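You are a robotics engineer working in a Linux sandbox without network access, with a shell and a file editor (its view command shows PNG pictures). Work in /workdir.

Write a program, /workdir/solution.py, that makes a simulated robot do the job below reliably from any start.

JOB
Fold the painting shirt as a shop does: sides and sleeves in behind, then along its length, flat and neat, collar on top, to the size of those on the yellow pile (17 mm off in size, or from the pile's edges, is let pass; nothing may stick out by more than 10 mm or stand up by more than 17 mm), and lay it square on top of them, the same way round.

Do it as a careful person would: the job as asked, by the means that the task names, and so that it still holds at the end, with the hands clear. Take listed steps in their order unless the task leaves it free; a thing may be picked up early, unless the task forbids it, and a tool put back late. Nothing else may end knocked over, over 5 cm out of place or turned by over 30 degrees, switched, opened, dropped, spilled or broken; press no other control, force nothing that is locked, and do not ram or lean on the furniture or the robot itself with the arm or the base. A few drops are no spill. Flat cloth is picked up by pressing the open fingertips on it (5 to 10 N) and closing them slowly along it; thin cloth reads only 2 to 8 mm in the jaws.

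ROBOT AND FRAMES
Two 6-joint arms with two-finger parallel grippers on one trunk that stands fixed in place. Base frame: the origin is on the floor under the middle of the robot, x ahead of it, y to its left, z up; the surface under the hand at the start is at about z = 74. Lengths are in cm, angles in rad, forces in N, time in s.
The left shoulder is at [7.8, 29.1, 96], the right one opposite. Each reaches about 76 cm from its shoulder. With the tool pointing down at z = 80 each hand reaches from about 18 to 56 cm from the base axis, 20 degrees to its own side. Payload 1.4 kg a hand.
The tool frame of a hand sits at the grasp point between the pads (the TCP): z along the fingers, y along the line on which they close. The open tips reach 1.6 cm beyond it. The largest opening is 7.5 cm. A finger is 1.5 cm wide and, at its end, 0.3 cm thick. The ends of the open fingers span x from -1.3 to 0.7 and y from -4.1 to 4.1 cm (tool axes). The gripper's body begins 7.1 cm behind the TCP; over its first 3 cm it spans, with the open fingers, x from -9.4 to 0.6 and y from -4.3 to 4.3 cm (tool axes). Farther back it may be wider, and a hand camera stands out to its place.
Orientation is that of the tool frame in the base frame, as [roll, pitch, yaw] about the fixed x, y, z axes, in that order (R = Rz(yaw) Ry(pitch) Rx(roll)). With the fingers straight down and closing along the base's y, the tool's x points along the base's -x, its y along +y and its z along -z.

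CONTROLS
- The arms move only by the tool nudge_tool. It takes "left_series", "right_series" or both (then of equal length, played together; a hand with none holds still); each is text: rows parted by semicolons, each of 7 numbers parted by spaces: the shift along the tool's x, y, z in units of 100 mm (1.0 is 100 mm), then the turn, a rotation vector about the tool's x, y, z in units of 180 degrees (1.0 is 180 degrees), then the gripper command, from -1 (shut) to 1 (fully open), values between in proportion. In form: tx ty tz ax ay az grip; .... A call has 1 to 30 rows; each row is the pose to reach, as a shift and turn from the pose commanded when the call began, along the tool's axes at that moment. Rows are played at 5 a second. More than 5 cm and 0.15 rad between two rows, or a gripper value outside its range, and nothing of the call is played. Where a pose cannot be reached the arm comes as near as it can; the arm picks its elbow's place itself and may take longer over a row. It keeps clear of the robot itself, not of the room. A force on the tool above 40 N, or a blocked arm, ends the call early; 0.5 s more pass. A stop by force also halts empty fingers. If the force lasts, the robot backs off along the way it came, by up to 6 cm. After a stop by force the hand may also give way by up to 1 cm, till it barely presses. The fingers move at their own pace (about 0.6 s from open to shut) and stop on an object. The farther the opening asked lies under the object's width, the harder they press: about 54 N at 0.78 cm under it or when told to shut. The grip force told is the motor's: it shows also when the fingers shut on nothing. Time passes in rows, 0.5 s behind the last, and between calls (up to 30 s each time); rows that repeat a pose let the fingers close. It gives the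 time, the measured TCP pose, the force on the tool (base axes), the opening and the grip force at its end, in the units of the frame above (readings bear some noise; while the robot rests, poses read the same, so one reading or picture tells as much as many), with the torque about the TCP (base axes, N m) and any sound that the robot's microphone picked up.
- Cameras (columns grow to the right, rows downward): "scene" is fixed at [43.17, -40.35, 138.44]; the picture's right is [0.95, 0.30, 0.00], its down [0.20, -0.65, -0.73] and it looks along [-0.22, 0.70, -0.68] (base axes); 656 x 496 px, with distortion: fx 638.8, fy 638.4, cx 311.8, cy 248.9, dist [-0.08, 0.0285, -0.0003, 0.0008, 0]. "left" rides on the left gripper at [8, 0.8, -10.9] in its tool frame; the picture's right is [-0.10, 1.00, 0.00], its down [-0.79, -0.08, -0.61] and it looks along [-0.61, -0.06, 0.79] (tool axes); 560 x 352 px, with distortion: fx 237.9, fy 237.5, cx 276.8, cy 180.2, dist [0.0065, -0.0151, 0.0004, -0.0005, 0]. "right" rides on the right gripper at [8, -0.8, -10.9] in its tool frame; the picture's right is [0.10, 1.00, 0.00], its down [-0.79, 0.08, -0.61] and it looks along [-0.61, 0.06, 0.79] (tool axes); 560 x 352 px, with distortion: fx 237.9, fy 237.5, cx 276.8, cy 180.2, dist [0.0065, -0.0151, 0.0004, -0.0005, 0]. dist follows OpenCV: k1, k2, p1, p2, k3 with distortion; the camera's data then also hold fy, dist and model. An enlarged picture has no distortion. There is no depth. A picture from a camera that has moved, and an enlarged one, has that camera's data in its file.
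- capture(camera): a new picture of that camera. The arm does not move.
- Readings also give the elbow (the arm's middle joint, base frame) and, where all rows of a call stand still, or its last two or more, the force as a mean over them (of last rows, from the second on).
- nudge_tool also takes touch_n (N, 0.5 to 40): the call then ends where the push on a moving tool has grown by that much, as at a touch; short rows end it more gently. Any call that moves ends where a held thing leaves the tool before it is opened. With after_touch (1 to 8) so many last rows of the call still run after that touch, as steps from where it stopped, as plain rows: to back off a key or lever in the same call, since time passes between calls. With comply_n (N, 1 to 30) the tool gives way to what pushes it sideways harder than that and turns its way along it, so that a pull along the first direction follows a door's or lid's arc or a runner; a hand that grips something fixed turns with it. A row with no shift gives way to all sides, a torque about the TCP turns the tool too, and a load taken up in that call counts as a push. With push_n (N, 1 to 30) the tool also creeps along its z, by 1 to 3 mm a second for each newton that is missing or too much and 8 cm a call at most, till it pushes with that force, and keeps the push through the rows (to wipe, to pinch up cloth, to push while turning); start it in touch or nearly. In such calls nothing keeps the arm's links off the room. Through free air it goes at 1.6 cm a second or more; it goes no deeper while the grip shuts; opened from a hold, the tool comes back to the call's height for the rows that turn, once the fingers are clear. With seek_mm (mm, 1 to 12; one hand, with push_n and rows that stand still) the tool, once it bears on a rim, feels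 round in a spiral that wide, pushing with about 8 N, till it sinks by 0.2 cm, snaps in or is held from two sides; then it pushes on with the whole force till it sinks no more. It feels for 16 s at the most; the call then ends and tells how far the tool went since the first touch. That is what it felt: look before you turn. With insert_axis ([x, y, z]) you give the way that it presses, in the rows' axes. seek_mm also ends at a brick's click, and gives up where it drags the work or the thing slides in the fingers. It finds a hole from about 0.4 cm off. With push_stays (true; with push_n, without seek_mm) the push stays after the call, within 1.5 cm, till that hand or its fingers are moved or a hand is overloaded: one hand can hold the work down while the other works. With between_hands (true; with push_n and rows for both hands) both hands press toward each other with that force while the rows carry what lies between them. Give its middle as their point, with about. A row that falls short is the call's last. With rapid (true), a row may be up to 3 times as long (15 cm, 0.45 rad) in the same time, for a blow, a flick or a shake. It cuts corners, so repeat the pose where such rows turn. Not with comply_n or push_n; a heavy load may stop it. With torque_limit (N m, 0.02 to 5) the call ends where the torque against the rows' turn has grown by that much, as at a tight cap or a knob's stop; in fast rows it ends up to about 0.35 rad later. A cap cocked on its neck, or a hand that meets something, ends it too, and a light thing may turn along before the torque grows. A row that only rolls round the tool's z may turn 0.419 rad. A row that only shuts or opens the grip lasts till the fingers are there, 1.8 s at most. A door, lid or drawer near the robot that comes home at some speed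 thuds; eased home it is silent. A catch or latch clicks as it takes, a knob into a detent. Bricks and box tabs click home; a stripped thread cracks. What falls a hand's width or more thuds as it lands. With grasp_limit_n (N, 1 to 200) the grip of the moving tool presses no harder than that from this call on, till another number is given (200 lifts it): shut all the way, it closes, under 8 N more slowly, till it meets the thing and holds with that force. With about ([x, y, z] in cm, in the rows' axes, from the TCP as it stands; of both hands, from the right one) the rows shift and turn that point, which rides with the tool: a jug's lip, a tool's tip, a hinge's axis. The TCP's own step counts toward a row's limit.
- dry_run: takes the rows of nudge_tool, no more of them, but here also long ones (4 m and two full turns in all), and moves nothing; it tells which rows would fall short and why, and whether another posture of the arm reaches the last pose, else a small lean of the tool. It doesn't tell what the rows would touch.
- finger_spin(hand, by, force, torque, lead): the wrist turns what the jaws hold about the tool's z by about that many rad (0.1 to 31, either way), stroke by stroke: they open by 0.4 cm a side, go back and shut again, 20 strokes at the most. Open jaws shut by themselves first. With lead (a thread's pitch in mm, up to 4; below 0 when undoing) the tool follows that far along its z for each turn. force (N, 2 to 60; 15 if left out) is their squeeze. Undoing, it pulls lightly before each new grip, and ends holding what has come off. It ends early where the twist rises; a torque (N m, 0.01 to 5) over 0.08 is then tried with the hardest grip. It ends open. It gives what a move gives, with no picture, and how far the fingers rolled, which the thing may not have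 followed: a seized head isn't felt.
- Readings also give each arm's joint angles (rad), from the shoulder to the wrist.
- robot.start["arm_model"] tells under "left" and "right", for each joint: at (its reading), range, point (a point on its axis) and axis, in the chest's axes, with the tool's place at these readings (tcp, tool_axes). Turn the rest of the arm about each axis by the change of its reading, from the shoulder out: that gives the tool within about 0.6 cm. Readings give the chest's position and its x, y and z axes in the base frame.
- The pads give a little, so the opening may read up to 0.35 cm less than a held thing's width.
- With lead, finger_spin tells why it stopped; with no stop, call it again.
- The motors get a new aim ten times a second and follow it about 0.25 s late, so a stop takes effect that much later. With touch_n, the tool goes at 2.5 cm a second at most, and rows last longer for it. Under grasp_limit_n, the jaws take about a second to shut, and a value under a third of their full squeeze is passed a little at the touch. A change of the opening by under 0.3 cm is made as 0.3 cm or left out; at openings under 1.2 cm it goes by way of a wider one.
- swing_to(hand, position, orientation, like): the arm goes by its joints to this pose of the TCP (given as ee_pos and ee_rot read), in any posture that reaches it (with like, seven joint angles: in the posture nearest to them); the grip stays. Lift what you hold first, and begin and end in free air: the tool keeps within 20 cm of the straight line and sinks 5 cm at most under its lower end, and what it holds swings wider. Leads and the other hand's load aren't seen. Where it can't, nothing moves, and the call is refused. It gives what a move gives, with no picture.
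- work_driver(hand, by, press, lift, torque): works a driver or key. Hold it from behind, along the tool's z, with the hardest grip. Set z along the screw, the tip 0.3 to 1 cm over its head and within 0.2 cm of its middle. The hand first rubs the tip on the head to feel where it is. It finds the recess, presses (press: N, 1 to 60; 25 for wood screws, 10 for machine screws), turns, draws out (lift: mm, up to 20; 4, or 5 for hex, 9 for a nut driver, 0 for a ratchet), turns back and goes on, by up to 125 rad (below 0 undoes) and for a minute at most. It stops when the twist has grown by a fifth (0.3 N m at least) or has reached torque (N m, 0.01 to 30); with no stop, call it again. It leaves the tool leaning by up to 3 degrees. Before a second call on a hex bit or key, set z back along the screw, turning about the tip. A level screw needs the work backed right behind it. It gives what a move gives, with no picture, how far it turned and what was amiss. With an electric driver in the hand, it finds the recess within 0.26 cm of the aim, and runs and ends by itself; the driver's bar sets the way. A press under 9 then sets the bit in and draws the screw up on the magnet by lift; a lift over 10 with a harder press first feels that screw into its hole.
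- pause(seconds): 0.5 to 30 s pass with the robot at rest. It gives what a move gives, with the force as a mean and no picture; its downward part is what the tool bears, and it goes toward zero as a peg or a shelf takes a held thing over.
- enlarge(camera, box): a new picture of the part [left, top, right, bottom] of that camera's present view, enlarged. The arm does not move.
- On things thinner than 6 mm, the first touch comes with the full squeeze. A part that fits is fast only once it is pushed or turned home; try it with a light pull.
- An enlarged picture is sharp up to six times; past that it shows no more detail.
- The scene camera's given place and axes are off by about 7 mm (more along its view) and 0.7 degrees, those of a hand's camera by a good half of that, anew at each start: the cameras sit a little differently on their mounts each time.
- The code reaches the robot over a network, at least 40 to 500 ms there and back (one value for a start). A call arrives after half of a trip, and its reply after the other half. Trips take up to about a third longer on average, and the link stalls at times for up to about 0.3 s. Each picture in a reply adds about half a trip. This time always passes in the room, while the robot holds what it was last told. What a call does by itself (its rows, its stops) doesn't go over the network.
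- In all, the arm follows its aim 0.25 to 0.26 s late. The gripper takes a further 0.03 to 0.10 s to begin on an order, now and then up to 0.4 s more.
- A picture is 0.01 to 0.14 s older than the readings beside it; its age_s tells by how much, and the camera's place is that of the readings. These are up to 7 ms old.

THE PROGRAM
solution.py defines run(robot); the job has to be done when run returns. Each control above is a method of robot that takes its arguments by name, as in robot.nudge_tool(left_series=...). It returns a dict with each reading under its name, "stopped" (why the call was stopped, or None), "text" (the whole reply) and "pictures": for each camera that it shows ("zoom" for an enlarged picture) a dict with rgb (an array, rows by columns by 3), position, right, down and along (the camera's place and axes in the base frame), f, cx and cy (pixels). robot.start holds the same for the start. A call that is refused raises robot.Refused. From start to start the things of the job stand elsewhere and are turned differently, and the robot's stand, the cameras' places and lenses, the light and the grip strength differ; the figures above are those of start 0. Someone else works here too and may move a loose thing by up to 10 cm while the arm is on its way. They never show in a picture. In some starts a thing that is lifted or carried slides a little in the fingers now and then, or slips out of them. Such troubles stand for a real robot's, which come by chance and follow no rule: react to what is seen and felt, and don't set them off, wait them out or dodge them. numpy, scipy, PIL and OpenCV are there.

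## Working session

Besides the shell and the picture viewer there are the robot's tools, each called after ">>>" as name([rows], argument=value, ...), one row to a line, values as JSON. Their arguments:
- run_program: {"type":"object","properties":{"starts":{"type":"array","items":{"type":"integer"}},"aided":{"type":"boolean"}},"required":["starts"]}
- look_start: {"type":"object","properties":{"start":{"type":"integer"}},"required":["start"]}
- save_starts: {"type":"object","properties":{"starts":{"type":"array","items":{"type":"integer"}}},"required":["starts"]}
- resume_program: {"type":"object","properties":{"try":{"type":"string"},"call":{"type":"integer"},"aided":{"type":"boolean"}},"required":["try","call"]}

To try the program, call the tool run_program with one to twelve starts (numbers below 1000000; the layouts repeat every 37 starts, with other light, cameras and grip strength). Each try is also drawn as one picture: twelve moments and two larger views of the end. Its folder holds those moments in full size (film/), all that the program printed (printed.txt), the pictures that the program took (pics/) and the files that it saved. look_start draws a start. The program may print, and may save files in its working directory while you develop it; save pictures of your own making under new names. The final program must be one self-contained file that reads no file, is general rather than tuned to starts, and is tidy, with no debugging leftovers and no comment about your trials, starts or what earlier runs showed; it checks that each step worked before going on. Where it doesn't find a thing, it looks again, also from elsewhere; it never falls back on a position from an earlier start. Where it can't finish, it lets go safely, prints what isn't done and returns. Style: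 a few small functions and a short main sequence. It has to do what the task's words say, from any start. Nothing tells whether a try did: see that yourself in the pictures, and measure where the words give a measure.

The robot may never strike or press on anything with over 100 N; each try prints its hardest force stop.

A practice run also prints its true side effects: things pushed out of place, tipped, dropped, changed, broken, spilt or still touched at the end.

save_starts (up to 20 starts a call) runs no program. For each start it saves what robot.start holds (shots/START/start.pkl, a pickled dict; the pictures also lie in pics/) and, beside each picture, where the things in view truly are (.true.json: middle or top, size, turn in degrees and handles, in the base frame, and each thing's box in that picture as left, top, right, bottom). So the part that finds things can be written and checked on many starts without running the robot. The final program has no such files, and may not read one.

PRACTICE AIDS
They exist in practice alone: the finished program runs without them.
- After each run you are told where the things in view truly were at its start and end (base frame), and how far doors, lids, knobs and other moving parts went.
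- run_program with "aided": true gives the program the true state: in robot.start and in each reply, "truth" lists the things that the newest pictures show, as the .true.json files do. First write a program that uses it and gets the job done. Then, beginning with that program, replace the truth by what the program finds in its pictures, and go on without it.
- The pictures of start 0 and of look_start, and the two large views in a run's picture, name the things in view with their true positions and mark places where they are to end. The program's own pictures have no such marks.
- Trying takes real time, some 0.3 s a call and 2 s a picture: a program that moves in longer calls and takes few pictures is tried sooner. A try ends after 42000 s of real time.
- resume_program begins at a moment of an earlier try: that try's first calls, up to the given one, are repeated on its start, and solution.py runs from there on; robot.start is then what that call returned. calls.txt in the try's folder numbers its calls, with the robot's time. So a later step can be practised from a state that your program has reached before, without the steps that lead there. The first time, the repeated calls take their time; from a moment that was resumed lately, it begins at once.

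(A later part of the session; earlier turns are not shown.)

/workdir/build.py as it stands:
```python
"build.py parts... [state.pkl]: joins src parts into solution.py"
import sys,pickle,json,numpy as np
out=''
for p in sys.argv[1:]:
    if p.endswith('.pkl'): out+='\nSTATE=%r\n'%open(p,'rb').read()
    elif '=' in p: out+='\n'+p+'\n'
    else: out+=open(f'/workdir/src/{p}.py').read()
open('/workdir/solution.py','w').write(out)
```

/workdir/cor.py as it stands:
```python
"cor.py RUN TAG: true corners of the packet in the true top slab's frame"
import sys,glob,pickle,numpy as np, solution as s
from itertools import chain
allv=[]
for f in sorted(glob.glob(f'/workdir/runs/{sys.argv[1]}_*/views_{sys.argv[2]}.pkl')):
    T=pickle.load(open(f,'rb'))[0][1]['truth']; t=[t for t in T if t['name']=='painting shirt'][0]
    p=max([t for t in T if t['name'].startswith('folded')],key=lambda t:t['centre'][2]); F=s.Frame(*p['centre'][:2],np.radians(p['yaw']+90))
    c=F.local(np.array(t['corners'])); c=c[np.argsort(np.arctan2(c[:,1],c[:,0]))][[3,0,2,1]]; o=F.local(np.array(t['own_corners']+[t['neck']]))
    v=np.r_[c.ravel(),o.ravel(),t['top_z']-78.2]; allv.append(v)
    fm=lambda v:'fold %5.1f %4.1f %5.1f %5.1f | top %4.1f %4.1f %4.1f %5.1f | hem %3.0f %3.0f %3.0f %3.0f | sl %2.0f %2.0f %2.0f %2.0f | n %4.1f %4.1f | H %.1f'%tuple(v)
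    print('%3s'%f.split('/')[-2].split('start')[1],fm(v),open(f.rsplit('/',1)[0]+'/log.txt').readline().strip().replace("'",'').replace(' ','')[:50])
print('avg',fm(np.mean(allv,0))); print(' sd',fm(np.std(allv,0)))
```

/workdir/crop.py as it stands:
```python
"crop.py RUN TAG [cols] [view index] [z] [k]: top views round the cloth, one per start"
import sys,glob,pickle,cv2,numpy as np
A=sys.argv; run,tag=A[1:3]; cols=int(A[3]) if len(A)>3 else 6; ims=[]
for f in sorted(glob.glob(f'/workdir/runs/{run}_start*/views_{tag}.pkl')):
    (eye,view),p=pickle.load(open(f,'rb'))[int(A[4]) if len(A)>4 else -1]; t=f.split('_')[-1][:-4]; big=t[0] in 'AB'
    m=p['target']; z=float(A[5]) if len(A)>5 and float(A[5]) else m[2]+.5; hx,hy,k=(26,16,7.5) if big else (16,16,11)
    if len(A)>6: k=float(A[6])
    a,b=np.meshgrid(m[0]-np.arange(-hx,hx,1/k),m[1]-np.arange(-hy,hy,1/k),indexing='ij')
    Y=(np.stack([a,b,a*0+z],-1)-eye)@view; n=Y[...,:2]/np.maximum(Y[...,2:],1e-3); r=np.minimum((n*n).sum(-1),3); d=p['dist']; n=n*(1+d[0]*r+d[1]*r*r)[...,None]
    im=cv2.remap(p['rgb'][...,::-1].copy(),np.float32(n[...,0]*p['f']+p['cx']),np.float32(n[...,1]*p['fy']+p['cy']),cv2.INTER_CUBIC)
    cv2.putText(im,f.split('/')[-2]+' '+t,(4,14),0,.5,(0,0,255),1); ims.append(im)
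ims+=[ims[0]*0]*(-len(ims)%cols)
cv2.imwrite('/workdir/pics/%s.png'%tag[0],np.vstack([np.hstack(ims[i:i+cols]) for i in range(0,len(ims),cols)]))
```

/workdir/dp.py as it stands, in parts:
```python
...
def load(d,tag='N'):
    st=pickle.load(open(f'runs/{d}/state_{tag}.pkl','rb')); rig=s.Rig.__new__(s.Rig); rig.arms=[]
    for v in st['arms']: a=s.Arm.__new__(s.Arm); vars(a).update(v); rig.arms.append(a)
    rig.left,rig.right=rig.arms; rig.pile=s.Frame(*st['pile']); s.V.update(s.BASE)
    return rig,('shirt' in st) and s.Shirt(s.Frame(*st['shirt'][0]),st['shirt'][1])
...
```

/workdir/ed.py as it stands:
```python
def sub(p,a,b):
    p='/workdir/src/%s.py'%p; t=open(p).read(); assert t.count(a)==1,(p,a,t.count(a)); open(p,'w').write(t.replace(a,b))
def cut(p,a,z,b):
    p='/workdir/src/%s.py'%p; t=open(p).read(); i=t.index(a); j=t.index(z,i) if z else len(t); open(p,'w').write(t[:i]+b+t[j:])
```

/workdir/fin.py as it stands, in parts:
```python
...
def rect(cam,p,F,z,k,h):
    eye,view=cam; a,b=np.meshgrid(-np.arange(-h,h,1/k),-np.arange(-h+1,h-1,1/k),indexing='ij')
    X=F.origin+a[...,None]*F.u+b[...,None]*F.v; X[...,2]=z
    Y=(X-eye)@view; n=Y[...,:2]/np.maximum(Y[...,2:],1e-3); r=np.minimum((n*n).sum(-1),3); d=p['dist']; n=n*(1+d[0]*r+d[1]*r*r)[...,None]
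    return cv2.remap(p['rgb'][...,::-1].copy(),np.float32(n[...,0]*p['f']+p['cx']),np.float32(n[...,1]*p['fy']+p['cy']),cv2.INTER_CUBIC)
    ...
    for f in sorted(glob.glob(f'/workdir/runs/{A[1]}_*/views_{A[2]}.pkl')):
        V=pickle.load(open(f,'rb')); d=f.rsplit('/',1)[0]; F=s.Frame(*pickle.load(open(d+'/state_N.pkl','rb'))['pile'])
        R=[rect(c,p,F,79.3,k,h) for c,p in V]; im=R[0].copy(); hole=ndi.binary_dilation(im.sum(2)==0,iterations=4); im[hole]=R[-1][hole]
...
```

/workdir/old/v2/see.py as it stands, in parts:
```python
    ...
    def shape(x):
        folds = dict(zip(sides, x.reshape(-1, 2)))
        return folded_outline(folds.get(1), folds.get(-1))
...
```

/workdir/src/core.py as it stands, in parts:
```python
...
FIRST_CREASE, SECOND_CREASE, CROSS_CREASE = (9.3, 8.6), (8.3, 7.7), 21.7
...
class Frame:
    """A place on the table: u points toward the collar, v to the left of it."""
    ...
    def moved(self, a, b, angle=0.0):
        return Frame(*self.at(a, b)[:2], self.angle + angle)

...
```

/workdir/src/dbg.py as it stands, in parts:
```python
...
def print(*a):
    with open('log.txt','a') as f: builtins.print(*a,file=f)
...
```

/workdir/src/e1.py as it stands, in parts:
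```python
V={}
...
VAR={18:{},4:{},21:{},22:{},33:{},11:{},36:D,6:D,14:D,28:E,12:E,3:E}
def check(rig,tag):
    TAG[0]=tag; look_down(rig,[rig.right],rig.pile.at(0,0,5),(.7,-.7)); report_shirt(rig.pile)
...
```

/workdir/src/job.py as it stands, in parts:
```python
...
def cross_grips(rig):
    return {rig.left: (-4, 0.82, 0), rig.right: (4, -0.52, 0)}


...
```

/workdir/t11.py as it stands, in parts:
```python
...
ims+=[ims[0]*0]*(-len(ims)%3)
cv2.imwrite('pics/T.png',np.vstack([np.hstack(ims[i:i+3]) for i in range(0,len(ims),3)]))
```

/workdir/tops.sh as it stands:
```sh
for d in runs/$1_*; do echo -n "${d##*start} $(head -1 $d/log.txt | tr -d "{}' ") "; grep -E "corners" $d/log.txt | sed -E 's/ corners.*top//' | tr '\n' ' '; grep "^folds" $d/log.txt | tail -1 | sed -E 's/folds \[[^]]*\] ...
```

```bash
cd /workdir && export OMP_NUM_THREADS=1 && cat > all.sh <<'E'
export OMP_NUM_THREADS=1
python fin.py $1 E 6 9; python crop.py $1 B 12 -1 0 3.93; python crop.py $1 A 12 -1 0 3.93; python - <<'P'
import cv2,numpy as np
I=[cv2.imread('/workdir/pics/%s.png'%t) for t in 'ABC']; w=max(i.shape[1] for i in I)
cv2.imwrite('/workdir/pics/ALL.png',np.vstack([np.pad(i,((0,0),(0,w-i.shape[1]),(0,0))) for i in I]))
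P
python cor.py $1 E; bash tops.sh $1 | cut -d' ' -f1,3-
for d in runs/$1_*; do echo -n "${d##*start} "; grep -h -E "^inspect|^owl|^Drawing|^Not" $d/log.txt | cut -c1-110| tr '\n' ' '; echo; done; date
E
bash all.sh 029
```

```text
188 fold -11.0  8.6 -11.7  -7.2 | top  8.4  9.8  9.7  -6.2 | hem   9   5   7  -4 | sl  0  7  3 -5 | n  9.5  2.0 | H 3.1 {drag:(3.5,2.8)}
189 fold  -9.7  8.5 -11.0  -8.6 | top  8.1  8.5 10.7  -8.3 | hem   9   4   9  -2 | sl  2  5  4 -3 | n  9.4 -3.3 | H 3.6 {}
191 fold -11.4  8.3 -11.6  -7.5 | top  8.0  9.0  9.8  -8.9 | hem   8   5   7  -1 | sl  3  6  3  1 | n  9.9 -0.8 | H 2.8 {drag:(4.5,2)}
196 fold -10.9  8.9 -11.8  -8.4 | top  8.8  9.4  7.6 -10.3 | hem   8   3   8  -5 | sl  4  4  3 -4 | n  9.8 -0.6 | H 2.7 {}
197 fold -11.8  8.0 -11.7  -7.9 | top  7.9 10.0  9.8  -7.2 | hem   8   4   6  -5 | sl  1  6  2 -2 | n  9.6 -0.1 | H 2.9 {drag:(3.5,2.8)}
199 fold -11.5  7.9 -11.0  -8.4 | top  8.4  8.9 10.7  -8.0 | hem   7   2   6  -1 | sl  2  5  4 -5 | n 10.3 -0.8 | H 3.1 {drag:(4.5,2)}
203 fold -11.0  8.7 -11.4  -7.7 | top  9.4  9.1  8.5  -8.4 | hem  10   6   9  -2 | sl  3  6  6  1 | n  9.5  1.7 | H 2.8 {}
206 fold -11.5  8.3 -11.8  -8.3 | top  7.9  9.4  8.5 -10.0 | hem   5   9   6  -5 | sl  4  6  5 -3 | n  9.7 -1.3 | H 3.2 {}
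207 fold -11.8  7.7 -11.1  -6.8 | top  8.7  8.7  9.7  -7.5 | hem   8   3   8  -7 | sl  1  4  1 -4 | n  9.4 -0.4 | H 3.9 {}
213 fold -12.0  7.4 -10.5  -8.7 | top  8.0  9.9 10.4  -7.1 | hem   8   4   9  -5 | sl  1  7  5 -3 | n  9.9  0.1 | H 2.9 {drag:(3.5,2.8)}
218 fold -12.1  6.9 -10.9  -8.2 | top  7.7 10.4  9.4  -7.6 | hem   8   7   8  -4 | sl  1  6  3 -4 | n  9.5  0.5 | H 3.0 {}
221 fold -10.3  7.8 -10.1  -8.5 | top  8.7 10.6 10.7  -8.3 | hem   8   8   9  -5 | sl  4  6  4 -3 | n 10.8 -0.3 | H 3.2 {drag:(4.5,2)}
avg fold -11.3  8.1 -11.2  -8.0 | top  8.3  9.5  9.6  -8.1 | hem   8   5   8  -4 | sl  2  6  4 -3 | n  9.8 -0.3 | H 3.1
 sd fold   0.7  0.6   0.5   0.6 | top  0.5  0.6  0.9   1.1 | hem   1   2   1   2 | sl  1  1  1  2 | n  0.4  1.3 | H 0.3
188 A 76.0 B 76.6 C 82.0 E 81.3 [1, -1] [8.5 7.4 8.4 8.1]  left 0.66  right 0.75  
189 A 76.7 B 76.7 C 82.5 E 81.8 [1, -1] [9.4 9.  8.9 6.3]  left 0.68  right 0.65  
191 A 76.4 B 76.6 C 81.8 E 81.0 [1, -1] [10.6  7.9  7.2  7.6]  left 0.68  right 0.74  
196 A 76.5 B 76.6 C 81.8 E 80.9 [1, -1] [8.6 8.7 9.1 7.4]  left 0.88  right 0.85  
197 A 76.3 B 76.6 C 81.9 E 81.1 [1, -1] [8.6 8.4 9.2 7. ]  left 0.65  right 0.65  
199 A 76.3 B 76.6 C 81.7 E 81.3 [1, -1] [7.1 9.3 9.5 6. ]  left 0.67  right 0.70  
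203 A 76.2 B 76.6 C 82.2 E 81.0 [1, -1] [8.7 7.6 8.4 7.9]  left 0.73  right 0.73  Not done: folding the shirt onto the pile; the shirt reaches too far over the pile's edge. 
206 A 76.8 B 76.7 C 82.7 E 81.4 [1, -1] [12.1  7.7  6.6  7.6]  left 0.84  right 0.67  
207 A 76.2 B 76.6 C 82.6 E 82.1 [1, -1] [8.  8.8 9.8 5.9]  left 0.70  right 0.68  
213 A 76.1 B 76.5 C 81.8 E 81.1 [1, -1] [10.4  7.8  7.6  6.8]  left 0.64  right 0.68  
218 A 76.2 B 76.6 C 82.8 E 81.2 [1, -1] [8.2 7.5 9.4 7.2]  left 0.80  right 0.75  
221 A 76.5 B 76.6 C 82.0 E 81.4 [1, -1] [9.3 8.5 8.8 6.6]  left 0.86  right 0.59  
188 owl [ 0.7 -0.7] owl [0.2 0.4] inspect [0.8 1.  1. ] 
189 owl [ 0.3 -0.9] owl [-0.3 -0.3] inspect [0.5 0.8 0.8] 
191 owl [ 0.5 -0.3] owl [ 0.8 -0.6] inspect [0.4 1.1 1.2] 
196 owl [-0.7  0.4] owl [-0.  -0.1] inspect [0.7 1.  1.1] 
197 owl [ 0.5 -0.7] owl [-0.1  0.2] inspect [1.  1.1 1.2] 
199 owl [ 1.4 -1.8] owl [0.1 0. ] inspect [0.8 0.9 0.9] 
203 owl [ 0.7 -0. ] owl [-1.8 -0.3] owl [-0.1  0.2] inspect [1.  1.9 2.2] Not done: folding the shirt onto the pile; the shirt reaches too far over the pile's edge. 
206 owl [ 1.  -0.4] owl [ 0.2 -1.2] inspect [0.8 1.  1.1] 
207 owl [ 0.6 -0.4] owl [0.3 0.4] inspect [0.9 1.  1.1] 
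213 owl [ 0.4 -0.2] owl [0.1 0. ] inspect [0.6 0.7 0.8] 
218 owl [ 0.5 -0.5] owl [-0.5  0.2] inspect [0.5 0.7 0.7] 
221 owl [-0.5 -0.3] owl [0.  0.7] inspect [0.4 1.3 1.6] 
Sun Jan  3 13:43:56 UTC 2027
```

View /workdir/pics/ALL.png

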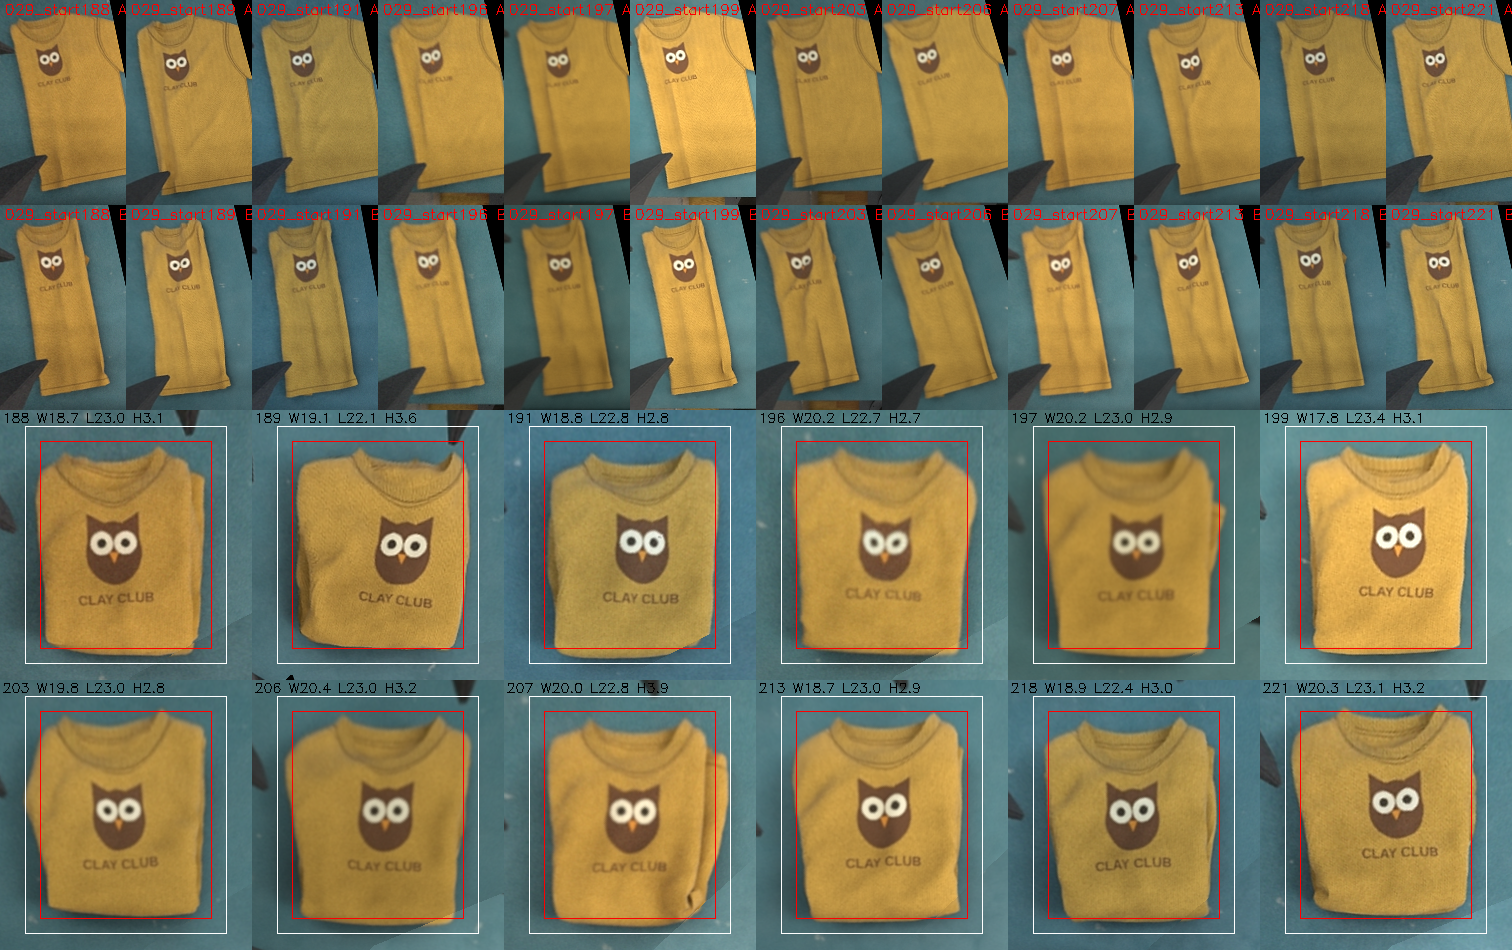

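```bash
cd /workdir && export OMP_NUM_THREADS=1 && cat > seq.py <<'E'
"seq.py dirs...: B, L, C, E views of these tries side by side"
import sys,pickle,cv2,numpy as np, solution as s
from fin import rect
rows=[]
for d in sys.argv[1:]:
    d='runs/'+d; st=pickle.load(open(d+'/state_N.pkl','rb')); F=s.Frame(*st['pile']); S=s.Frame(*st['shirt'][0]); L=lambda t:pickle.load(open(d+'/views_%s.pkl'%t,'rb'))
    k=11; h=14
    ims=[rect(*L('B')[-1],S.moved(a,0),75,k,h) for a in (11,33)]+[rect(*L(t)[i],F,79.5,k,h) for t,i in (('C',0),('E',0),('E',1))]
    r=np.hstack(ims); cv2.putText(r,d,(2,12),0,.5,(0,0,255)); rows.append(r)
cv2.imwrite('pics/T.png',np.vstack(rows))
E
python seq.py 029_start207 028_start170 029_start189 029_start203; python - <<'E'
import pickle
T=pickle.load(open('/workdir/runs/029_start207/views_E.pkl','rb'))[0][1]['truth']
for t in T: print(t)
E
grep -E "^(press|shut|held|plan|push|B corn|A corn)" runs/029_start207/log.txt | cut -c1-140
```

```text
{'name': 'painting shirt', 'centre': [34.7, -25.6, 79.3], 'corners': [[25.4, -17.5, 79.3], [25.4, -32.0, 80.6], [46.1, -33.8, 78.7], [45.9, -17.6, 78.8]], 'top_z': 82.1, 'own_corners': [[44.9, -23.3, 78.6], [44.0, -32.9, 78.6], [37.8, -21.5, 79.4], [37.9, -30.0, 78.9]], 'lies_open': 0.27, 'neck': [46.2, -26.7, 78.3]}
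{'name': 'folded painting shirt', 'centre': [36.8, -25.8, 77.1], 'size': [18.9, 22.9, 2.1], 'yaw': -93.0, 'tilt': 0, 'foot_top_z': [76.1, 78.2]}
{'name': 'folded painting shirt', 'centre': [37.8, -25.7, 75.0], 'size': [18.9, 22.9, 2.1], 'yaw': -92.0, 'tilt': 0, 'foot_top_z': [73.8, 76.2]}
plan 2 0.9 1.3 22 1.3 gap 4.2
press left 8.00 -0.1 9.0 right 8.00 0.2 6.4
shut 63.0 left 0.47 [-0.4  0.1 -0.2] right 0.50 [-0.2 -0.2  0.1]
held [(0.47, [-0.4, -0.2, -0.2]), (0.3, [0.4, 0.1, -0.1])]
A corners [[1.3, 2.0], [0.6, -16.4], [35.2, -25.7], [35.1, -6.4], [43.9, -0.6]] top 76.2
plan 3 1.0 1.6 9 1.1 gap 4.0
press left 8.00 -0.0 10.3 right 8.00 0.2 7.5
shut 98.2 left 0.30 [-0.3  0.5 -0.1] right 0.55 [-0.2 -0.2  0.2]
held [(0.3, [-0.6, -0.1, 0.0]), (0.3, [0.1, 0.0, -0.1])]
B corners [[1.2, 1.6], [0.5, -2.9], [33.6, 4.3], [35.3, -6.4], [43.3, 0.1]] top 76.6
push to (35.6 -24.8 -3)
plan 1 0.0 0.0 0 0.0 gap False
plan 1 0.2 0.2 14 0.2 gap 7.6
plan 1 0.8 0.8 0 0.2 gap 4.1
press left 10.00 0.2 13.4 right 10.00 0.1 11.7
shut 163.1 left 0.70 [ 0.1 -0.1  0.2] right 0.68 [-0.2  0.3  0.1]
held [(0.65, [-0.2, -0.5, 0.5]), (0.65, [-0.0, 0.3, 0.2])]
plan 1 0.0 0.0 14 0.0 gap False
push to (32.2 -40.5 -21)
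plan 1 0.0 0.0 0 0.0 gap False
```

View /workdir/pics/T.png

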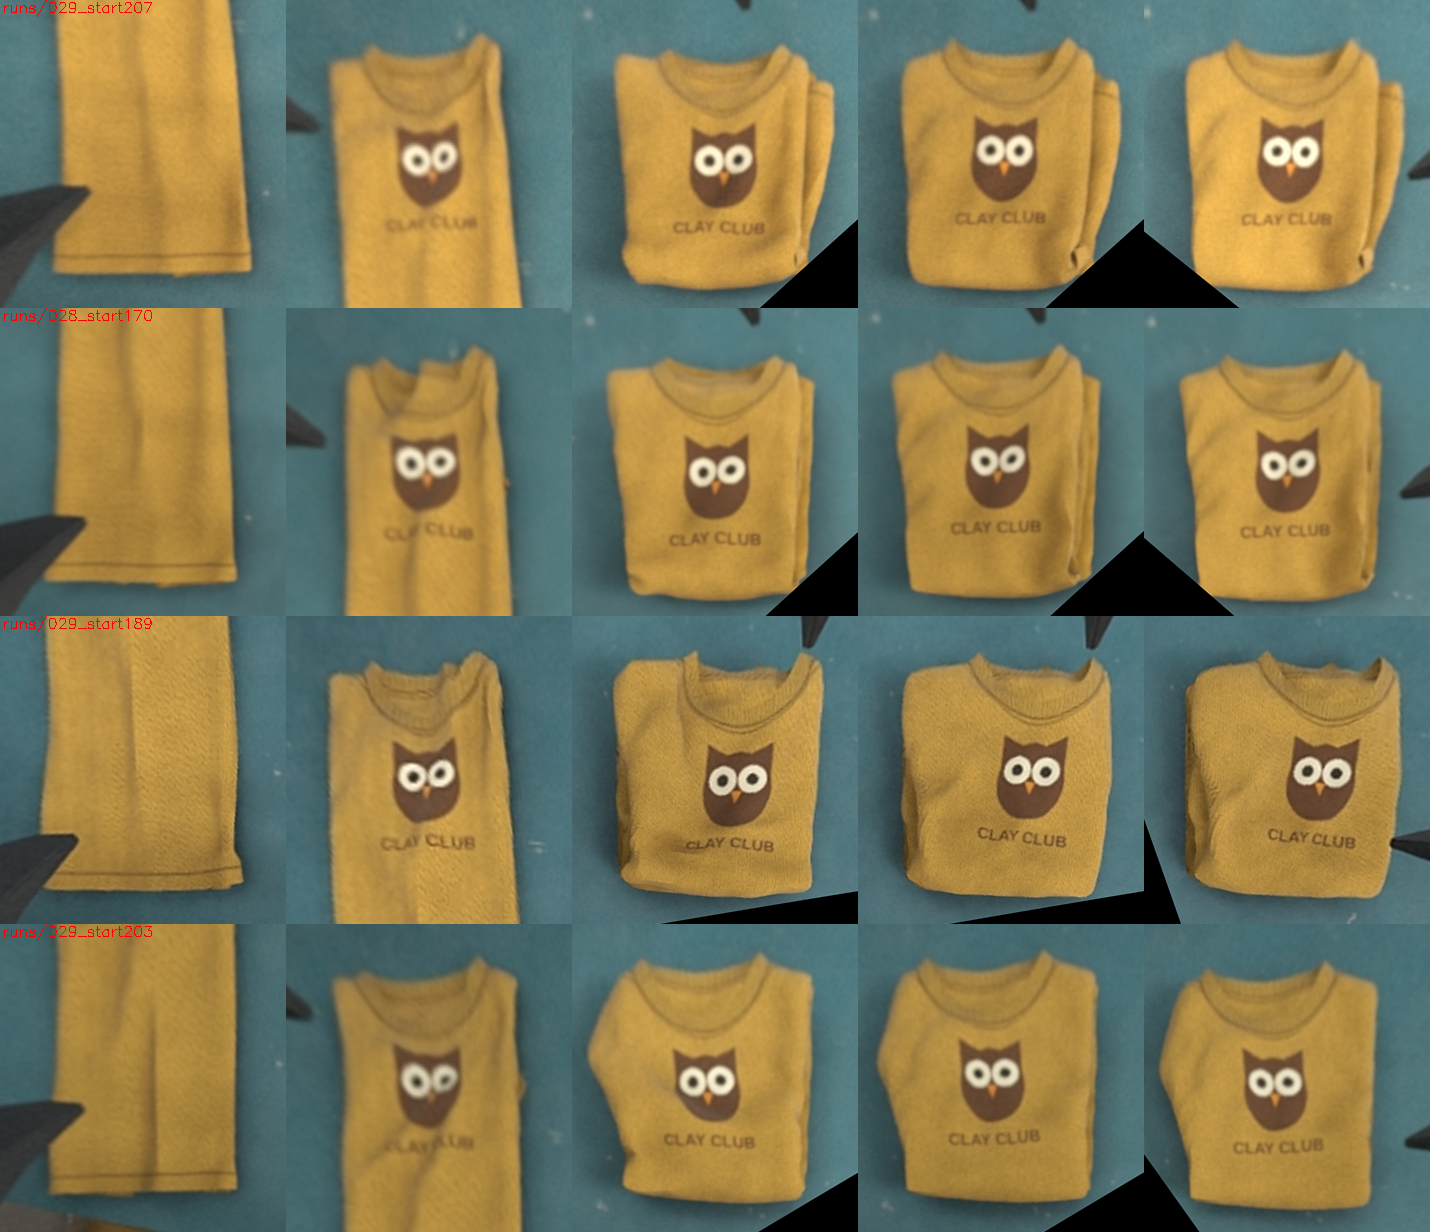

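```bash
cd /workdir && export OMP_NUM_THREADS=1 && python - <<'E'
from ed import *
sub('job','{rig.left: (-4, 0.82, 0), rig.right: (4, -0.52, 0)}',"{rig.left: (-V['cg'], 0.82, 0), rig.right: (V['cg'], -0.52, 0)}")
cut('e1','BASE=','def check','''BASE=dict(drag=(4,2.4),high=18,low=(4,3.3),sw=4,span=16.5,cg=4,FIRST_CREASE=(8.2,8.3),SECOND_CREASE=(7.2,8.3))
G=dict(cg=5)
VAR={18:{},4:{},21:{},22:{},33:G,11:G,36:G,6:{},14:{},28:G,12:G,3:{}}
''')
E
python build.py core plan see job main dbg e1 && python mock.py 33
```

```text
 33 1.1/1.5@6 g4 | 1.0/1.6@9 g4 | push to (36.4 -27.4 -4) | 0.0/0.0@0 | 0.0/0.0@0 g8 | 0.3/0.3@0 g7 | 0.0/0.0@14 | push to (35.3 -43.4 -4) | 0.0/0.0@0 | 
```

>>> run_program(starts=[240,226,243,244,255,233,258,228,236,250,234,225], aided=true)

```text
start 240: the program ran to its end; ended at 286 s after 168 calls; force stops 0; side effects: none; picture: runs/030_start240/film.png
truly, at the start (base frame, cm): painting shirt middle [52.3, 10.9, 74.2], its own corners (two of the hem, then the upper outer ends) [[27.7, 25.4, 74.2], [30.8, -7.8, 74.2], [66.0, -13.2, 74.3], [61.4, 37.0, 74.3]], the middle of its top edge [72.5, 12.7, 74.2], 100% lying open; folded painting shirt middle [45.1, -35.5, 77.1], turned -97.0 degrees; folded painting shirt middle [46.1, -35.8, 75.0], turned -99.0 degrees
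truly, at the end (base frame, cm): painting shirt middle [43.6, -35.3, 79.2], its own corners (two of the hem, then the upper outer ends) [[53.6, -32.8, 79.0], [52.0, -38.6, 78.7], [48.9, -30.1, 79.6], [46.1, -38.1, 78.9]], the middle of its top edge [54.9, -37.7, 78.3], 28% lying open; folded painting shirt middle [46.1, -35.6, 77.1], turned -98.0 degrees; folded painting shirt middle [47.2, -36.1, 75.0], turned -99.0 degrees

start 226: the program ran to its end; ended at 233 s after 132 calls; force stops 0; side effects: none; picture: runs/030_start226/film.png
truly, at the start (base frame, cm): painting shirt middle [51.6, 15.1, 74.2], its own corners (two of the hem, then the upper outer ends) [[28.1, 31.3, 74.2], [28.8, -2.0, 74.2], [63.6, -9.9, 74.3], [62.6, 40.6, 74.3]], the middle of its top edge [71.9, 15.5, 74.2], 100% lying open; folded painting shirt middle [38.6, -28.6, 77.1], turned -60.0 degrees; folded painting shirt middle [39.1, -28.1, 75.0], turned -62.0 degrees
truly, at the end (base frame, cm): painting shirt middle [37.8, -29.2, 79.3], its own corners (two of the hem, then the upper outer ends) [[44.5, -24.0, 78.8], [46.2, -26.7, 78.5], [44.4, -22.6, 78.9], [44.1, -30.7, 79.1]], the middle of its top edge [47.3, -23.1, 78.3], 28% lying open; folded painting shirt middle [38.6, -28.6, 77.1], turned -60.0 degrees; folded painting shirt middle [39.1, -28.1, 75.0], turned -62.0 degrees

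start 243: the program ran to its end; ended at 261 s after 164 calls; force stops 0; side effects: none; picture: runs/030_start243/film.png
truly, at the start (base frame, cm): painting shirt middle [50.7, 8.5, 74.2], its own corners (two of the hem, then the upper outer ends) [[23.8, 18.1, 74.2], [33.0, -13.9, 74.2], [68.7, -12.6, 74.3], [54.7, 35.8, 74.2]], the middle of its top edge [70.2, 14.1, 74.2], 100% lying open; folded painting shirt middle [41.0, -35.5, 77.1], turned -60.0 degrees; folded painting shirt middle [41.6, -35.0, 75.0], turned -62.0 degrees
truly, at the end (base frame, cm): painting shirt middle [38.8, -36.0, 79.3], its own corners (two of the hem, then the upper outer ends) [[45.3, -25.6, 78.7], [48.0, -34.8, 78.6], [39.7, -29.3, 79.5], [43.9, -37.8, 79.1]], the middle of its top edge [48.9, -30.8, 78.3], 27% lying open; folded painting shirt middle [40.6, -35.5, 77.1], turned -64.0 degrees; folded painting shirt middle [41.5, -35.2, 75.0], turned -64.0 degrees

start 244: the program ran to its end; ended at 299 s after 170 calls; force stops 0; side effects: none; picture: runs/030_start244/film.png
truly, at the start (base frame, cm): painting shirt middle [45.9, 0.9, 74.2], its own corners (two of the hem, then the upper outer ends) [[20.2, 13.3, 74.2], [26.0, -19.5, 74.2], [61.5, -22.0, 74.3], [52.9, 27.7, 74.3]], the middle of its top edge [65.9, 4.4, 74.2], 100% lying open; folded painting shirt middle [32.9, -40.6, 77.1], turned -112.0 degrees; folded painting shirt middle [33.8, -40.2, 75.0], turned -115.0 degrees
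truly, at the end (base frame, cm): painting shirt middle [32.0, -39.0, 79.3], its own corners (two of the hem, then the upper outer ends) [[42.0, -38.8, 78.8], [39.9, -45.0, 78.7], [37.2, -36.2, 79.6], [35.5, -44.7, 79.3]], the middle of its top edge [42.1, -45.1, 78.3], 27% lying open; folded painting shirt middle [33.6, -40.3, 77.1], turned -115.0 degrees; folded painting shirt middle [34.4, -40.0, 75.0], turned -115.0 degrees

start 255: the program ran to its end; ended at 330 s after 169 calls; force stops 0; side effects: none; picture: runs/030_start255/film.png
truly, at the start (base frame, cm): painting shirt middle [47.6, -4.3, 74.2], its own corners (two of the hem, then the upper outer ends) [[22.2, 8.6, 74.2], [27.2, -24.3, 74.2], [62.8, -27.5, 74.3], [55.1, 22.4, 74.3]], the middle of its top edge [67.7, -1.2, 74.2], 100% lying open; folded painting shirt middle [34.3, -43.5, 77.1], turned -92.0 degrees; folded painting shirt middle [35.3, -43.4, 75.0], turned -94.0 degrees
truly, at the end (base frame, cm): painting shirt middle [32.6, -42.4, 79.2], its own corners (two of the hem, then the upper outer ends) [[42.0, -41.2, 79.0], [41.2, -44.3, 79.1], [38.9, -39.1, 80.0], [39.9, -45.4, 79.2]], the middle of its top edge [43.5, -44.3, 78.3], 28% lying open; folded painting shirt middle [34.2, -43.2, 77.1], turned -96.0 degrees; folded painting shirt middle [35.2, -43.3, 75.0], turned -96.0 degrees

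start 233: the program ran to its end; ended at 287 s after 167 calls; force stops 0; side effects: none; picture: runs/030_start233/film.png
truly, at the start (base frame, cm): painting shirt middle [46.8, 12.1, 74.2], its own corners (two of the hem, then the upper outer ends) [[21.6, 25.5, 74.2], [26.1, -7.5, 74.2], [61.6, -11.4, 74.3], [54.8, 38.6, 74.3]], the middle of its top edge [66.9, 14.8, 74.2], 100% lying open; folded painting shirt middle [49.5, -32.7, 77.1], turned -78.0 degrees; folded painting shirt middle [50.6, -31.5, 75.0], turned -81.0 degrees
truly, at the end (base frame, cm): painting shirt middle [47.2, -32.4, 79.2], its own corners (two of the hem, then the upper outer ends) [[55.9, -24.1, 78.6], [57.0, -33.2, 78.9], [53.3, -28.3, 79.0], [52.5, -35.5, 79.1]], the middle of its top edge [58.0, -31.1, 78.4], 29% lying open; folded painting shirt middle [48.6, -32.4, 77.1], turned -80.0 degrees; folded painting shirt middle [49.7, -31.4, 75.0], turned -81.0 degrees

start 258: the program ran to its end; ended at 310 s after 168 calls; force stops 0; side effects: none; picture: runs/030_start258/film.png
truly, at the start (base frame, cm): painting shirt middle [50.1, 7.2, 74.2], its own corners (two of the hem, then the upper outer ends) [[28.7, 26.0, 74.2], [25.4, -7.2, 74.2], [59.1, -19.1, 74.3], [63.9, 31.1, 74.3]], the middle of its top edge [70.3, 5.2, 74.2], 100% lying open; folded painting shirt middle [44.0, -39.5, 77.1], turned -64.0 degrees; folded painting shirt middle [44.7, -39.0, 75.0], turned -67.0 degrees
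truly, at the end (base frame, cm): painting shirt middle [42.1, -39.7, 79.3], its own corners (two of the hem, then the upper outer ends) [[49.1, -32.0, 78.8], [50.3, -37.9, 78.3], [45.7, -33.2, 80.3], [50.6, -39.1, 78.7]], the middle of its top edge [53.0, -36.1, 78.3], 28% lying open; folded painting shirt middle [43.6, -39.6, 77.1], turned -67.0 degrees; folded painting shirt middle [44.7, -39.2, 75.0], turned -67.0 degrees

start 228: the program ran to its end; ended at 262 s after 166 calls; force stops 0; side effects: none; picture: runs/030_start228/film.png
truly, at the start (base frame, cm): painting shirt middle [46.9, 5.5, 74.2], its own corners (two of the hem, then the upper outer ends) [[24.2, 22.7, 74.2], [23.3, -10.5, 74.2], [57.7, -20.0, 74.3], [59.0, 30.4, 74.3]], the middle of its top edge [67.2, 5.0, 74.2], 100% lying open; folded painting shirt middle [44.1, -38.4, 77.1], turned -95.0 degrees; folded painting shirt middle [45.1, -38.5, 75.0], turned -97.0 degrees
truly, at the end (base frame, cm): painting shirt middle [43.2, -37.6, 79.4], its own corners (two of the hem, then the upper outer ends) [[53.6, -36.2, 78.6], [52.2, -40.9, 79.0], [46.4, -33.1, 79.5], [47.5, -39.3, 78.7]], the middle of its top edge [54.7, -38.7, 78.3], 26% lying open; folded painting shirt middle [44.9, -38.2, 77.1], turned -96.0 degrees; folded painting shirt middle [45.9, -38.5, 75.0], turned -96.0 degrees

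start 236: the program ran to its end; ended at 326 s after 175 calls; force stops 0; side effects: none; picture: runs/030_start236/film.png
truly, at the start (base frame, cm): painting shirt middle [47.1, 0.0, 74.2], its own corners (two of the hem, then the upper outer ends) [[21.2, 11.9, 74.2], [27.6, -20.8, 74.2], [63.2, -22.5, 74.3], [53.5, 27.0, 74.3]], the middle of its top edge [67.0, 3.9, 74.2], 100% lying open; folded painting shirt middle [45.3, -45.6, 77.1], turned -114.0 degrees; folded painting shirt middle [46.2, -45.2, 75.0], turned -117.0 degrees
truly, at the end (base frame, cm): painting shirt middle [45.1, -45.2, 79.3], its own corners (two of the hem, then the upper outer ends) [[54.2, -46.8, 78.9], [52.7, -49.9, 79.1], [50.9, -42.6, 79.5], [45.7, -51.3, 79.6]], the middle of its top edge [55.3, -50.3, 78.3], 26% lying open; folded painting shirt middle [46.9, -46.0, 77.1], turned -115.0 degrees; folded painting shirt middle [47.8, -45.8, 75.0], turned -116.0 degrees

start 250: the program ran to its end; ended at 257 s after 162 calls; force stops 0; side effects: none; picture: runs/030_start250/film.png
truly, at the start (base frame, cm): painting shirt middle [43.6, 4.6, 74.2], its own corners (two of the hem, then the upper outer ends) [[23.1, 24.5, 74.2], [18.3, -8.5, 74.2], [51.2, -22.0, 74.3], [58.6, 27.9, 74.3]], the middle of its top edge [63.7, 1.6, 74.2], 100% lying open; folded painting shirt middle [37.7, -42.9, 77.1], turned -68.0 degrees; folded painting shirt middle [38.5, -42.1, 75.0], turned -71.0 degrees
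truly, at the end (base frame, cm): painting shirt middle [35.3, -43.5, 79.2], its own corners (two of the hem, then the upper outer ends) [[43.0, -36.2, 78.8], [44.9, -43.4, 78.6], [39.7, -38.5, 79.2], [38.9, -42.4, 78.7]], the middle of its top edge [46.3, -40.5, 78.3], 29% lying open; folded painting shirt middle [36.7, -42.8, 77.1], turned -73.0 degrees; folded painting shirt middle [37.8, -42.0, 75.0], turned -73.0 degrees

start 234: the program ran to its end; ended at 287 s after 169 calls; force stops 0; side effects: none; picture: runs/030_start234/film.png
truly, at the start (base frame, cm): painting shirt middle [42.5, 4.7, 74.2], its own corners (two of the hem, then the upper outer ends) [[19.5, 21.5, 74.2], [19.2, -11.8, 74.2], [53.8, -20.6, 74.3], [54.2, 29.8, 74.3]], the middle of its top edge [62.8, 4.6, 74.2], 100% lying open; folded painting shirt middle [42.4, -41.3, 77.1], turned -108.0 degrees; folded painting shirt middle [43.4, -41.1, 75.0], turned -110.0 degrees
truly, at the end (base frame, cm): painting shirt middle [42.9, -40.5, 79.2], its own corners (two of the hem, then the upper outer ends) [[52.4, -37.9, 78.5], [50.1, -44.0, 78.9], [50.1, -40.8, 79.2], [48.3, -43.4, 79.3]], the middle of its top edge [53.8, -44.3, 78.3], 31% lying open; folded painting shirt middle [44.0, -41.1, 77.1], turned -109.0 degrees; folded painting shirt middle [45.0, -41.1, 75.0], turned -109.0 degrees

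start 225: the program ran to its end; ended at 311 s after 169 calls; force stops 0; side effects: none; picture: runs/030_start225/film.png
truly, at the start (base frame, cm): painting shirt middle [43.5, -10.2, 74.2], its own corners (two of the hem, then the upper outer ends) [[19.5, 5.2, 74.2], [21.3, -28.1, 74.2], [56.4, -34.7, 74.3], [53.6, 15.7, 74.3]], the middle of its top edge [63.8, -9.0, 74.2], 100% lying open; folded painting shirt middle [36.2, -46.3, 77.1], turned -106.0 degrees; folded painting shirt middle [37.2, -46.2, 75.0], turned -108.0 degrees
truly, at the end (base frame, cm): painting shirt middle [35.9, -45.6, 79.4], its own corners (two of the hem, then the upper outer ends) [[45.9, -44.1, 78.6], [43.0, -49.6, 78.8], [43.3, -43.1, 79.8], [39.4, -49.8, 79.0]], the middle of its top edge [46.7, -49.1, 78.3], 27% lying open; folded painting shirt middle [37.3, -46.1, 77.1], turned -108.0 degrees; folded painting shirt middle [38.3, -46.2, 75.0], turned -108.0 degrees
```

```bash
cd /workdir && bash all.sh 030
```

```text
225 fold -11.6  7.0 -10.5  -8.1 | top  8.2  9.9  8.8 -10.1 | hem   8   5   7  -2 | sl  5  5  3 -3 | n  9.9 -0.1 | H 3.5 {}
226 fold -10.2  8.4 -10.9  -7.3 | top  8.8  9.4  8.6 -11.2 | hem   7   1   8  -2 | sl  8  2  4 -5 | n 10.3  0.4 | H 3.6 {}
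228 fold -11.2  8.9 -11.4  -8.1 | top  8.3  9.0 10.1  -6.9 | hem   8   3   7  -2 | sl  1  5  3 -1 | n  9.7  0.2 | H 3.0 {}
233 fold -11.2  8.5 -11.9  -8.0 | top  7.4 10.9  7.7 -11.0 | hem   9   7   8  -2 | sl  5  3  3 -4 | n  9.4 -0.4 | H 2.8 {cg:5}
234 fold -11.9  7.9 -11.2  -8.5 | top  7.9 10.5  8.8 -10.9 | hem   7   6   7  -1 | sl  6  2  5 -1 | n 10.3  0.1 | H 2.9 {cg:5}
236 fold -11.6  7.8 -11.4  -8.0 | top  8.6  8.6  8.6  -9.2 | hem   7   2   7  -1 | sl  2  5  1 -5 | n  9.4 -0.4 | H 2.9 {}
240 fold -11.8  8.3 -12.0  -9.1 | top  7.2  9.2  8.3  -9.9 | hem   7   4   6  -2 | sl  2  6  0 -2 | n  9.0 -0.8 | H 3.0 {}
243 fold -11.7  7.9 -11.1  -7.9 | top  8.2  9.5  9.0  -8.4 | hem   8   7   7  -3 | sl  2  6  2 -3 | n  9.5  0.6 | H 2.9 {}
244 fold -11.9  7.4 -11.8  -7.6 | top  7.5  9.9 11.3  -6.2 | hem   7   5   8  -2 | sl  2  5  4 -3 | n  9.8 -0.8 | H 3.2 {}
250 fold -11.7  8.2 -11.2  -8.8 | top  7.8  9.1  9.0  -9.9 | hem   8   4   8  -3 | sl  4  3  2 -0 | n  9.8 -0.7 | H 2.7 {cg:5}
255 fold -11.6  8.6 -12.1  -7.3 | top  7.1 10.9  8.1 -10.3 | hem   8   3   7  -0 | sl  4  4  6 -2 | n  9.3 -0.2 | H 2.8 {cg:5}
258 fold -11.4  8.1 -11.6  -8.0 | top  8.2 11.3  9.2  -8.6 | hem   8   5   7  -1 | sl  4  5  7 -2 | n 10.0 -0.4 | H 2.9 {cg:5}
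avg fold -11.5  8.1 -11.4  -8.1 | top  7.9  9.8  9.0  -9.4 | hem   8   4   7  -2 | sl  4  4  3 -3 | n  9.7 -0.2 | H 3.0
 sd fold   0.5  0.5   0.5   0.5 | top  0.5  0.8  0.9   1.5 | hem   1   2   1   1 | sl  2  1  2  1 | n  0.4  0.4 | H 0.3
225 A 76.1 B 76.5 C 82.6 E 81.7 [1, -1] [8.  7.4 7.5 8.4]  left 0.84  right 0.64  
226 A 76.7 B 76.7 C 82.0 E 81.8 [1, -1] [9.  7.3 7.  8.3]  left 0.67  right 0.67  
228 A 76.8 B 76.7 C 82.0 E 81.2 [1, -1] [9.6 7.5 7.7 7.8]  left 0.70  right 0.78  
233 A 76.4 B 76.7 C 81.9 E 81.0 [1, -1] [9.2 7.3 7.7 8. ]  left 0.66  right 0.78  
234 A 76.1 B 76.5 C 81.8 E 81.1 [1, -1] [8.4 8.6 7.4 8.4]  left 0.67  right 0.63  
236 A 76.2 B 77.2 C 82.3 E 81.1 [1, -1] [9.2 7.  7.1 7.9]  left 0.71  right 0.68  
240 A 76.6 B 76.1 C 82.1 E 81.2 [1, -1] [8.5 9.1 9.2 7.8]  left 0.88  right 0.68  
243 A 76.7 B 77.1 C 81.9 E 81.1 [1, -1] [9.4 7.2 7.9 7.2]  left 0.70  right 0.68  
244 A 76.1 B 76.7 C 82.2 E 81.4 [1, -1] [8.  8.9 8.5 6.2]  left 0.69  right 0.81  
250 A 76.0 B 76.4 C 81.4 E 80.9 [1, -1] [9.9 9.5 7.1 7.3]  left 0.85  right 0.82  
255 A 76.0 B 76.4 C 81.9 E 81.0 [1, -1] [7.8 8.4 7.7 7.9]  left 0.72  right 0.69  
258 A 76.5 B 76.5 C 81.7 E 81.1 [1, -1] [7.  7.8 8.4 8.2]  left 0.89  right 0.82  
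225 owl [ 0.8 -0.6] owl [ 0.3 -0.9] inspect [0.7 0.8 0.9] 
226 owl [ 0.3 -0.7] owl [ 0.2 -0.7] inspect [0.4 1.1 1.2] 
228 owl [ 0.7 -0.6] owl [ 0.5 -0.1] inspect [0.5 0.6 0.6] 
233 owl [ 0.3 -0.3] owl [-0.3 -1. ] inspect [0.9 1.1 1.3] 
234 owl [ 0.5 -0.7] owl [ 0.1 -0.1] inspect [1.1 1.4 1.6] 
236 owl [ 1.4 -1.2] owl [ 0.1 -0.3] inspect [0.7 0.8 0.9] 
240 owl [0.4 0.1] owl [-0.2 -0.4] inspect [1.1 1.2 1.2] 
243 owl [ 0.5 -0.3] owl [-0.2  0.1] inspect [0.7 0.9 1. ] 
244 owl [ 0.8 -0.2] owl [ 0.2 -0. ] inspect [0.9 1.  1. ] 
250 owl [ 0.4 -0.4] owl [-0.4  0.4] inspect [0.8 1.6 1.8] 
255 owl [ 0.9 -0.4] owl [-0.6 -0.2] inspect [0.7 1.  1.1] 
258 owl [-0.5  0.1] owl [-1.   0.1] inspect [0.7 1.4 2. ] 
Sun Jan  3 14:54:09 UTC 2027
```

View /workdir/pics/ALL.png

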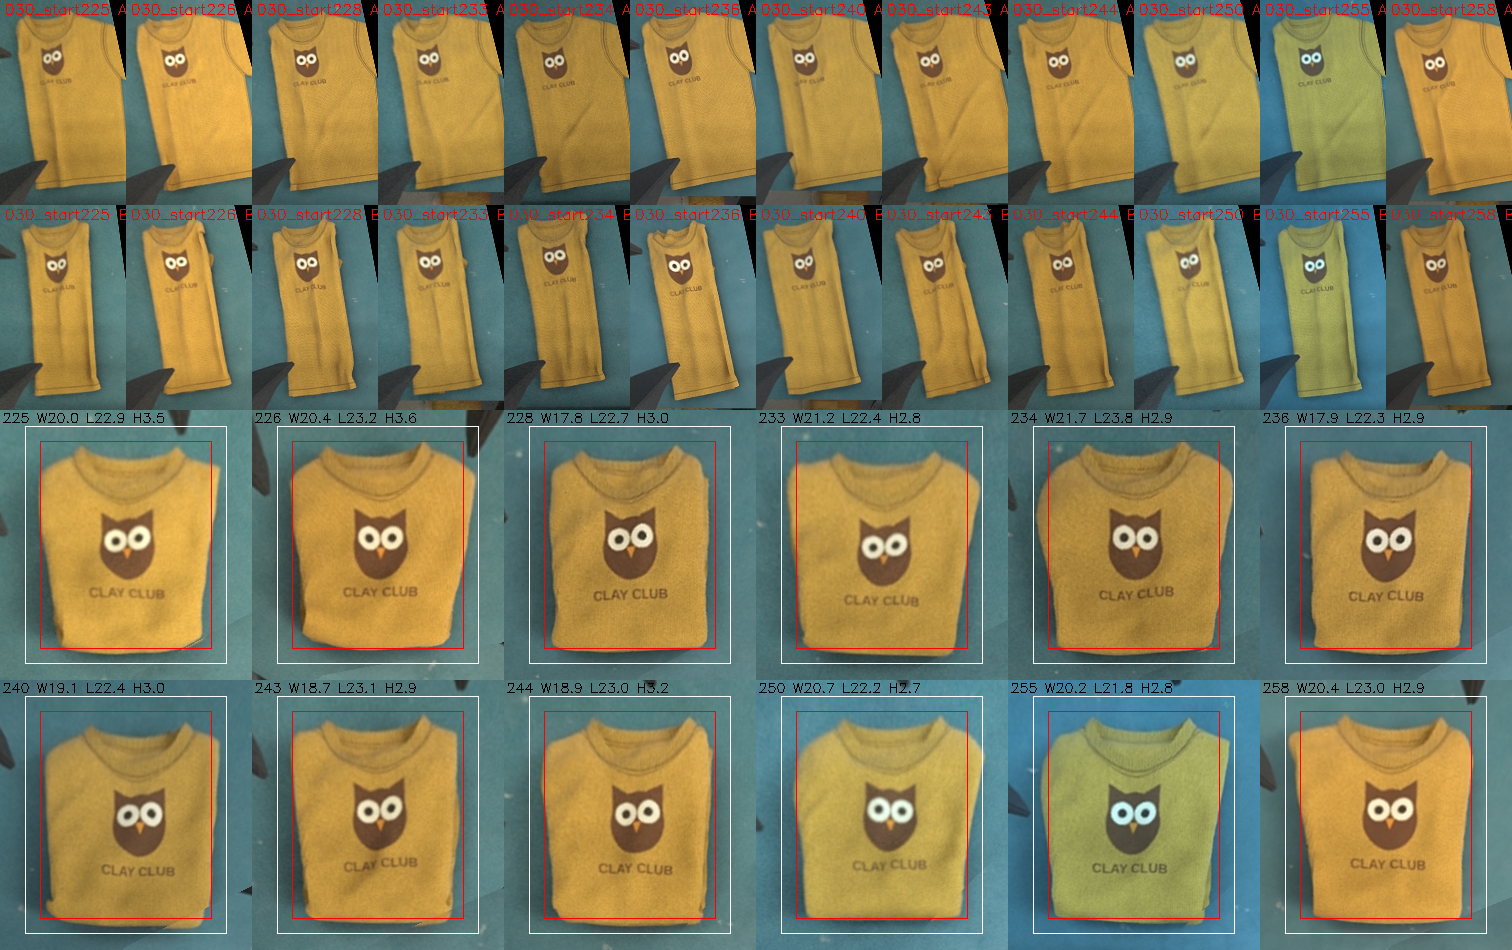

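```bash
cd /workdir && export OMP_NUM_THREADS=1 && python - <<'E'
from ed import *
cut('e1','BASE=','def check','''BASE=dict(drag=(3.7,2.4),high=18,low=(4,3.3),sw=4,span=16.5,cg=5,FIRST_CREASE=(8.4,7.8),SECOND_CREASE=(7.6,7.4))
G=dict(cg=5.8)
VAR={18:{},4:{},21:{},22:{},33:{},11:{},36:G,6:G,14:G,28:G,12:{},3:{}}
''')
E
python build.py core plan see job main dbg e1
```

```text
(no output)
```

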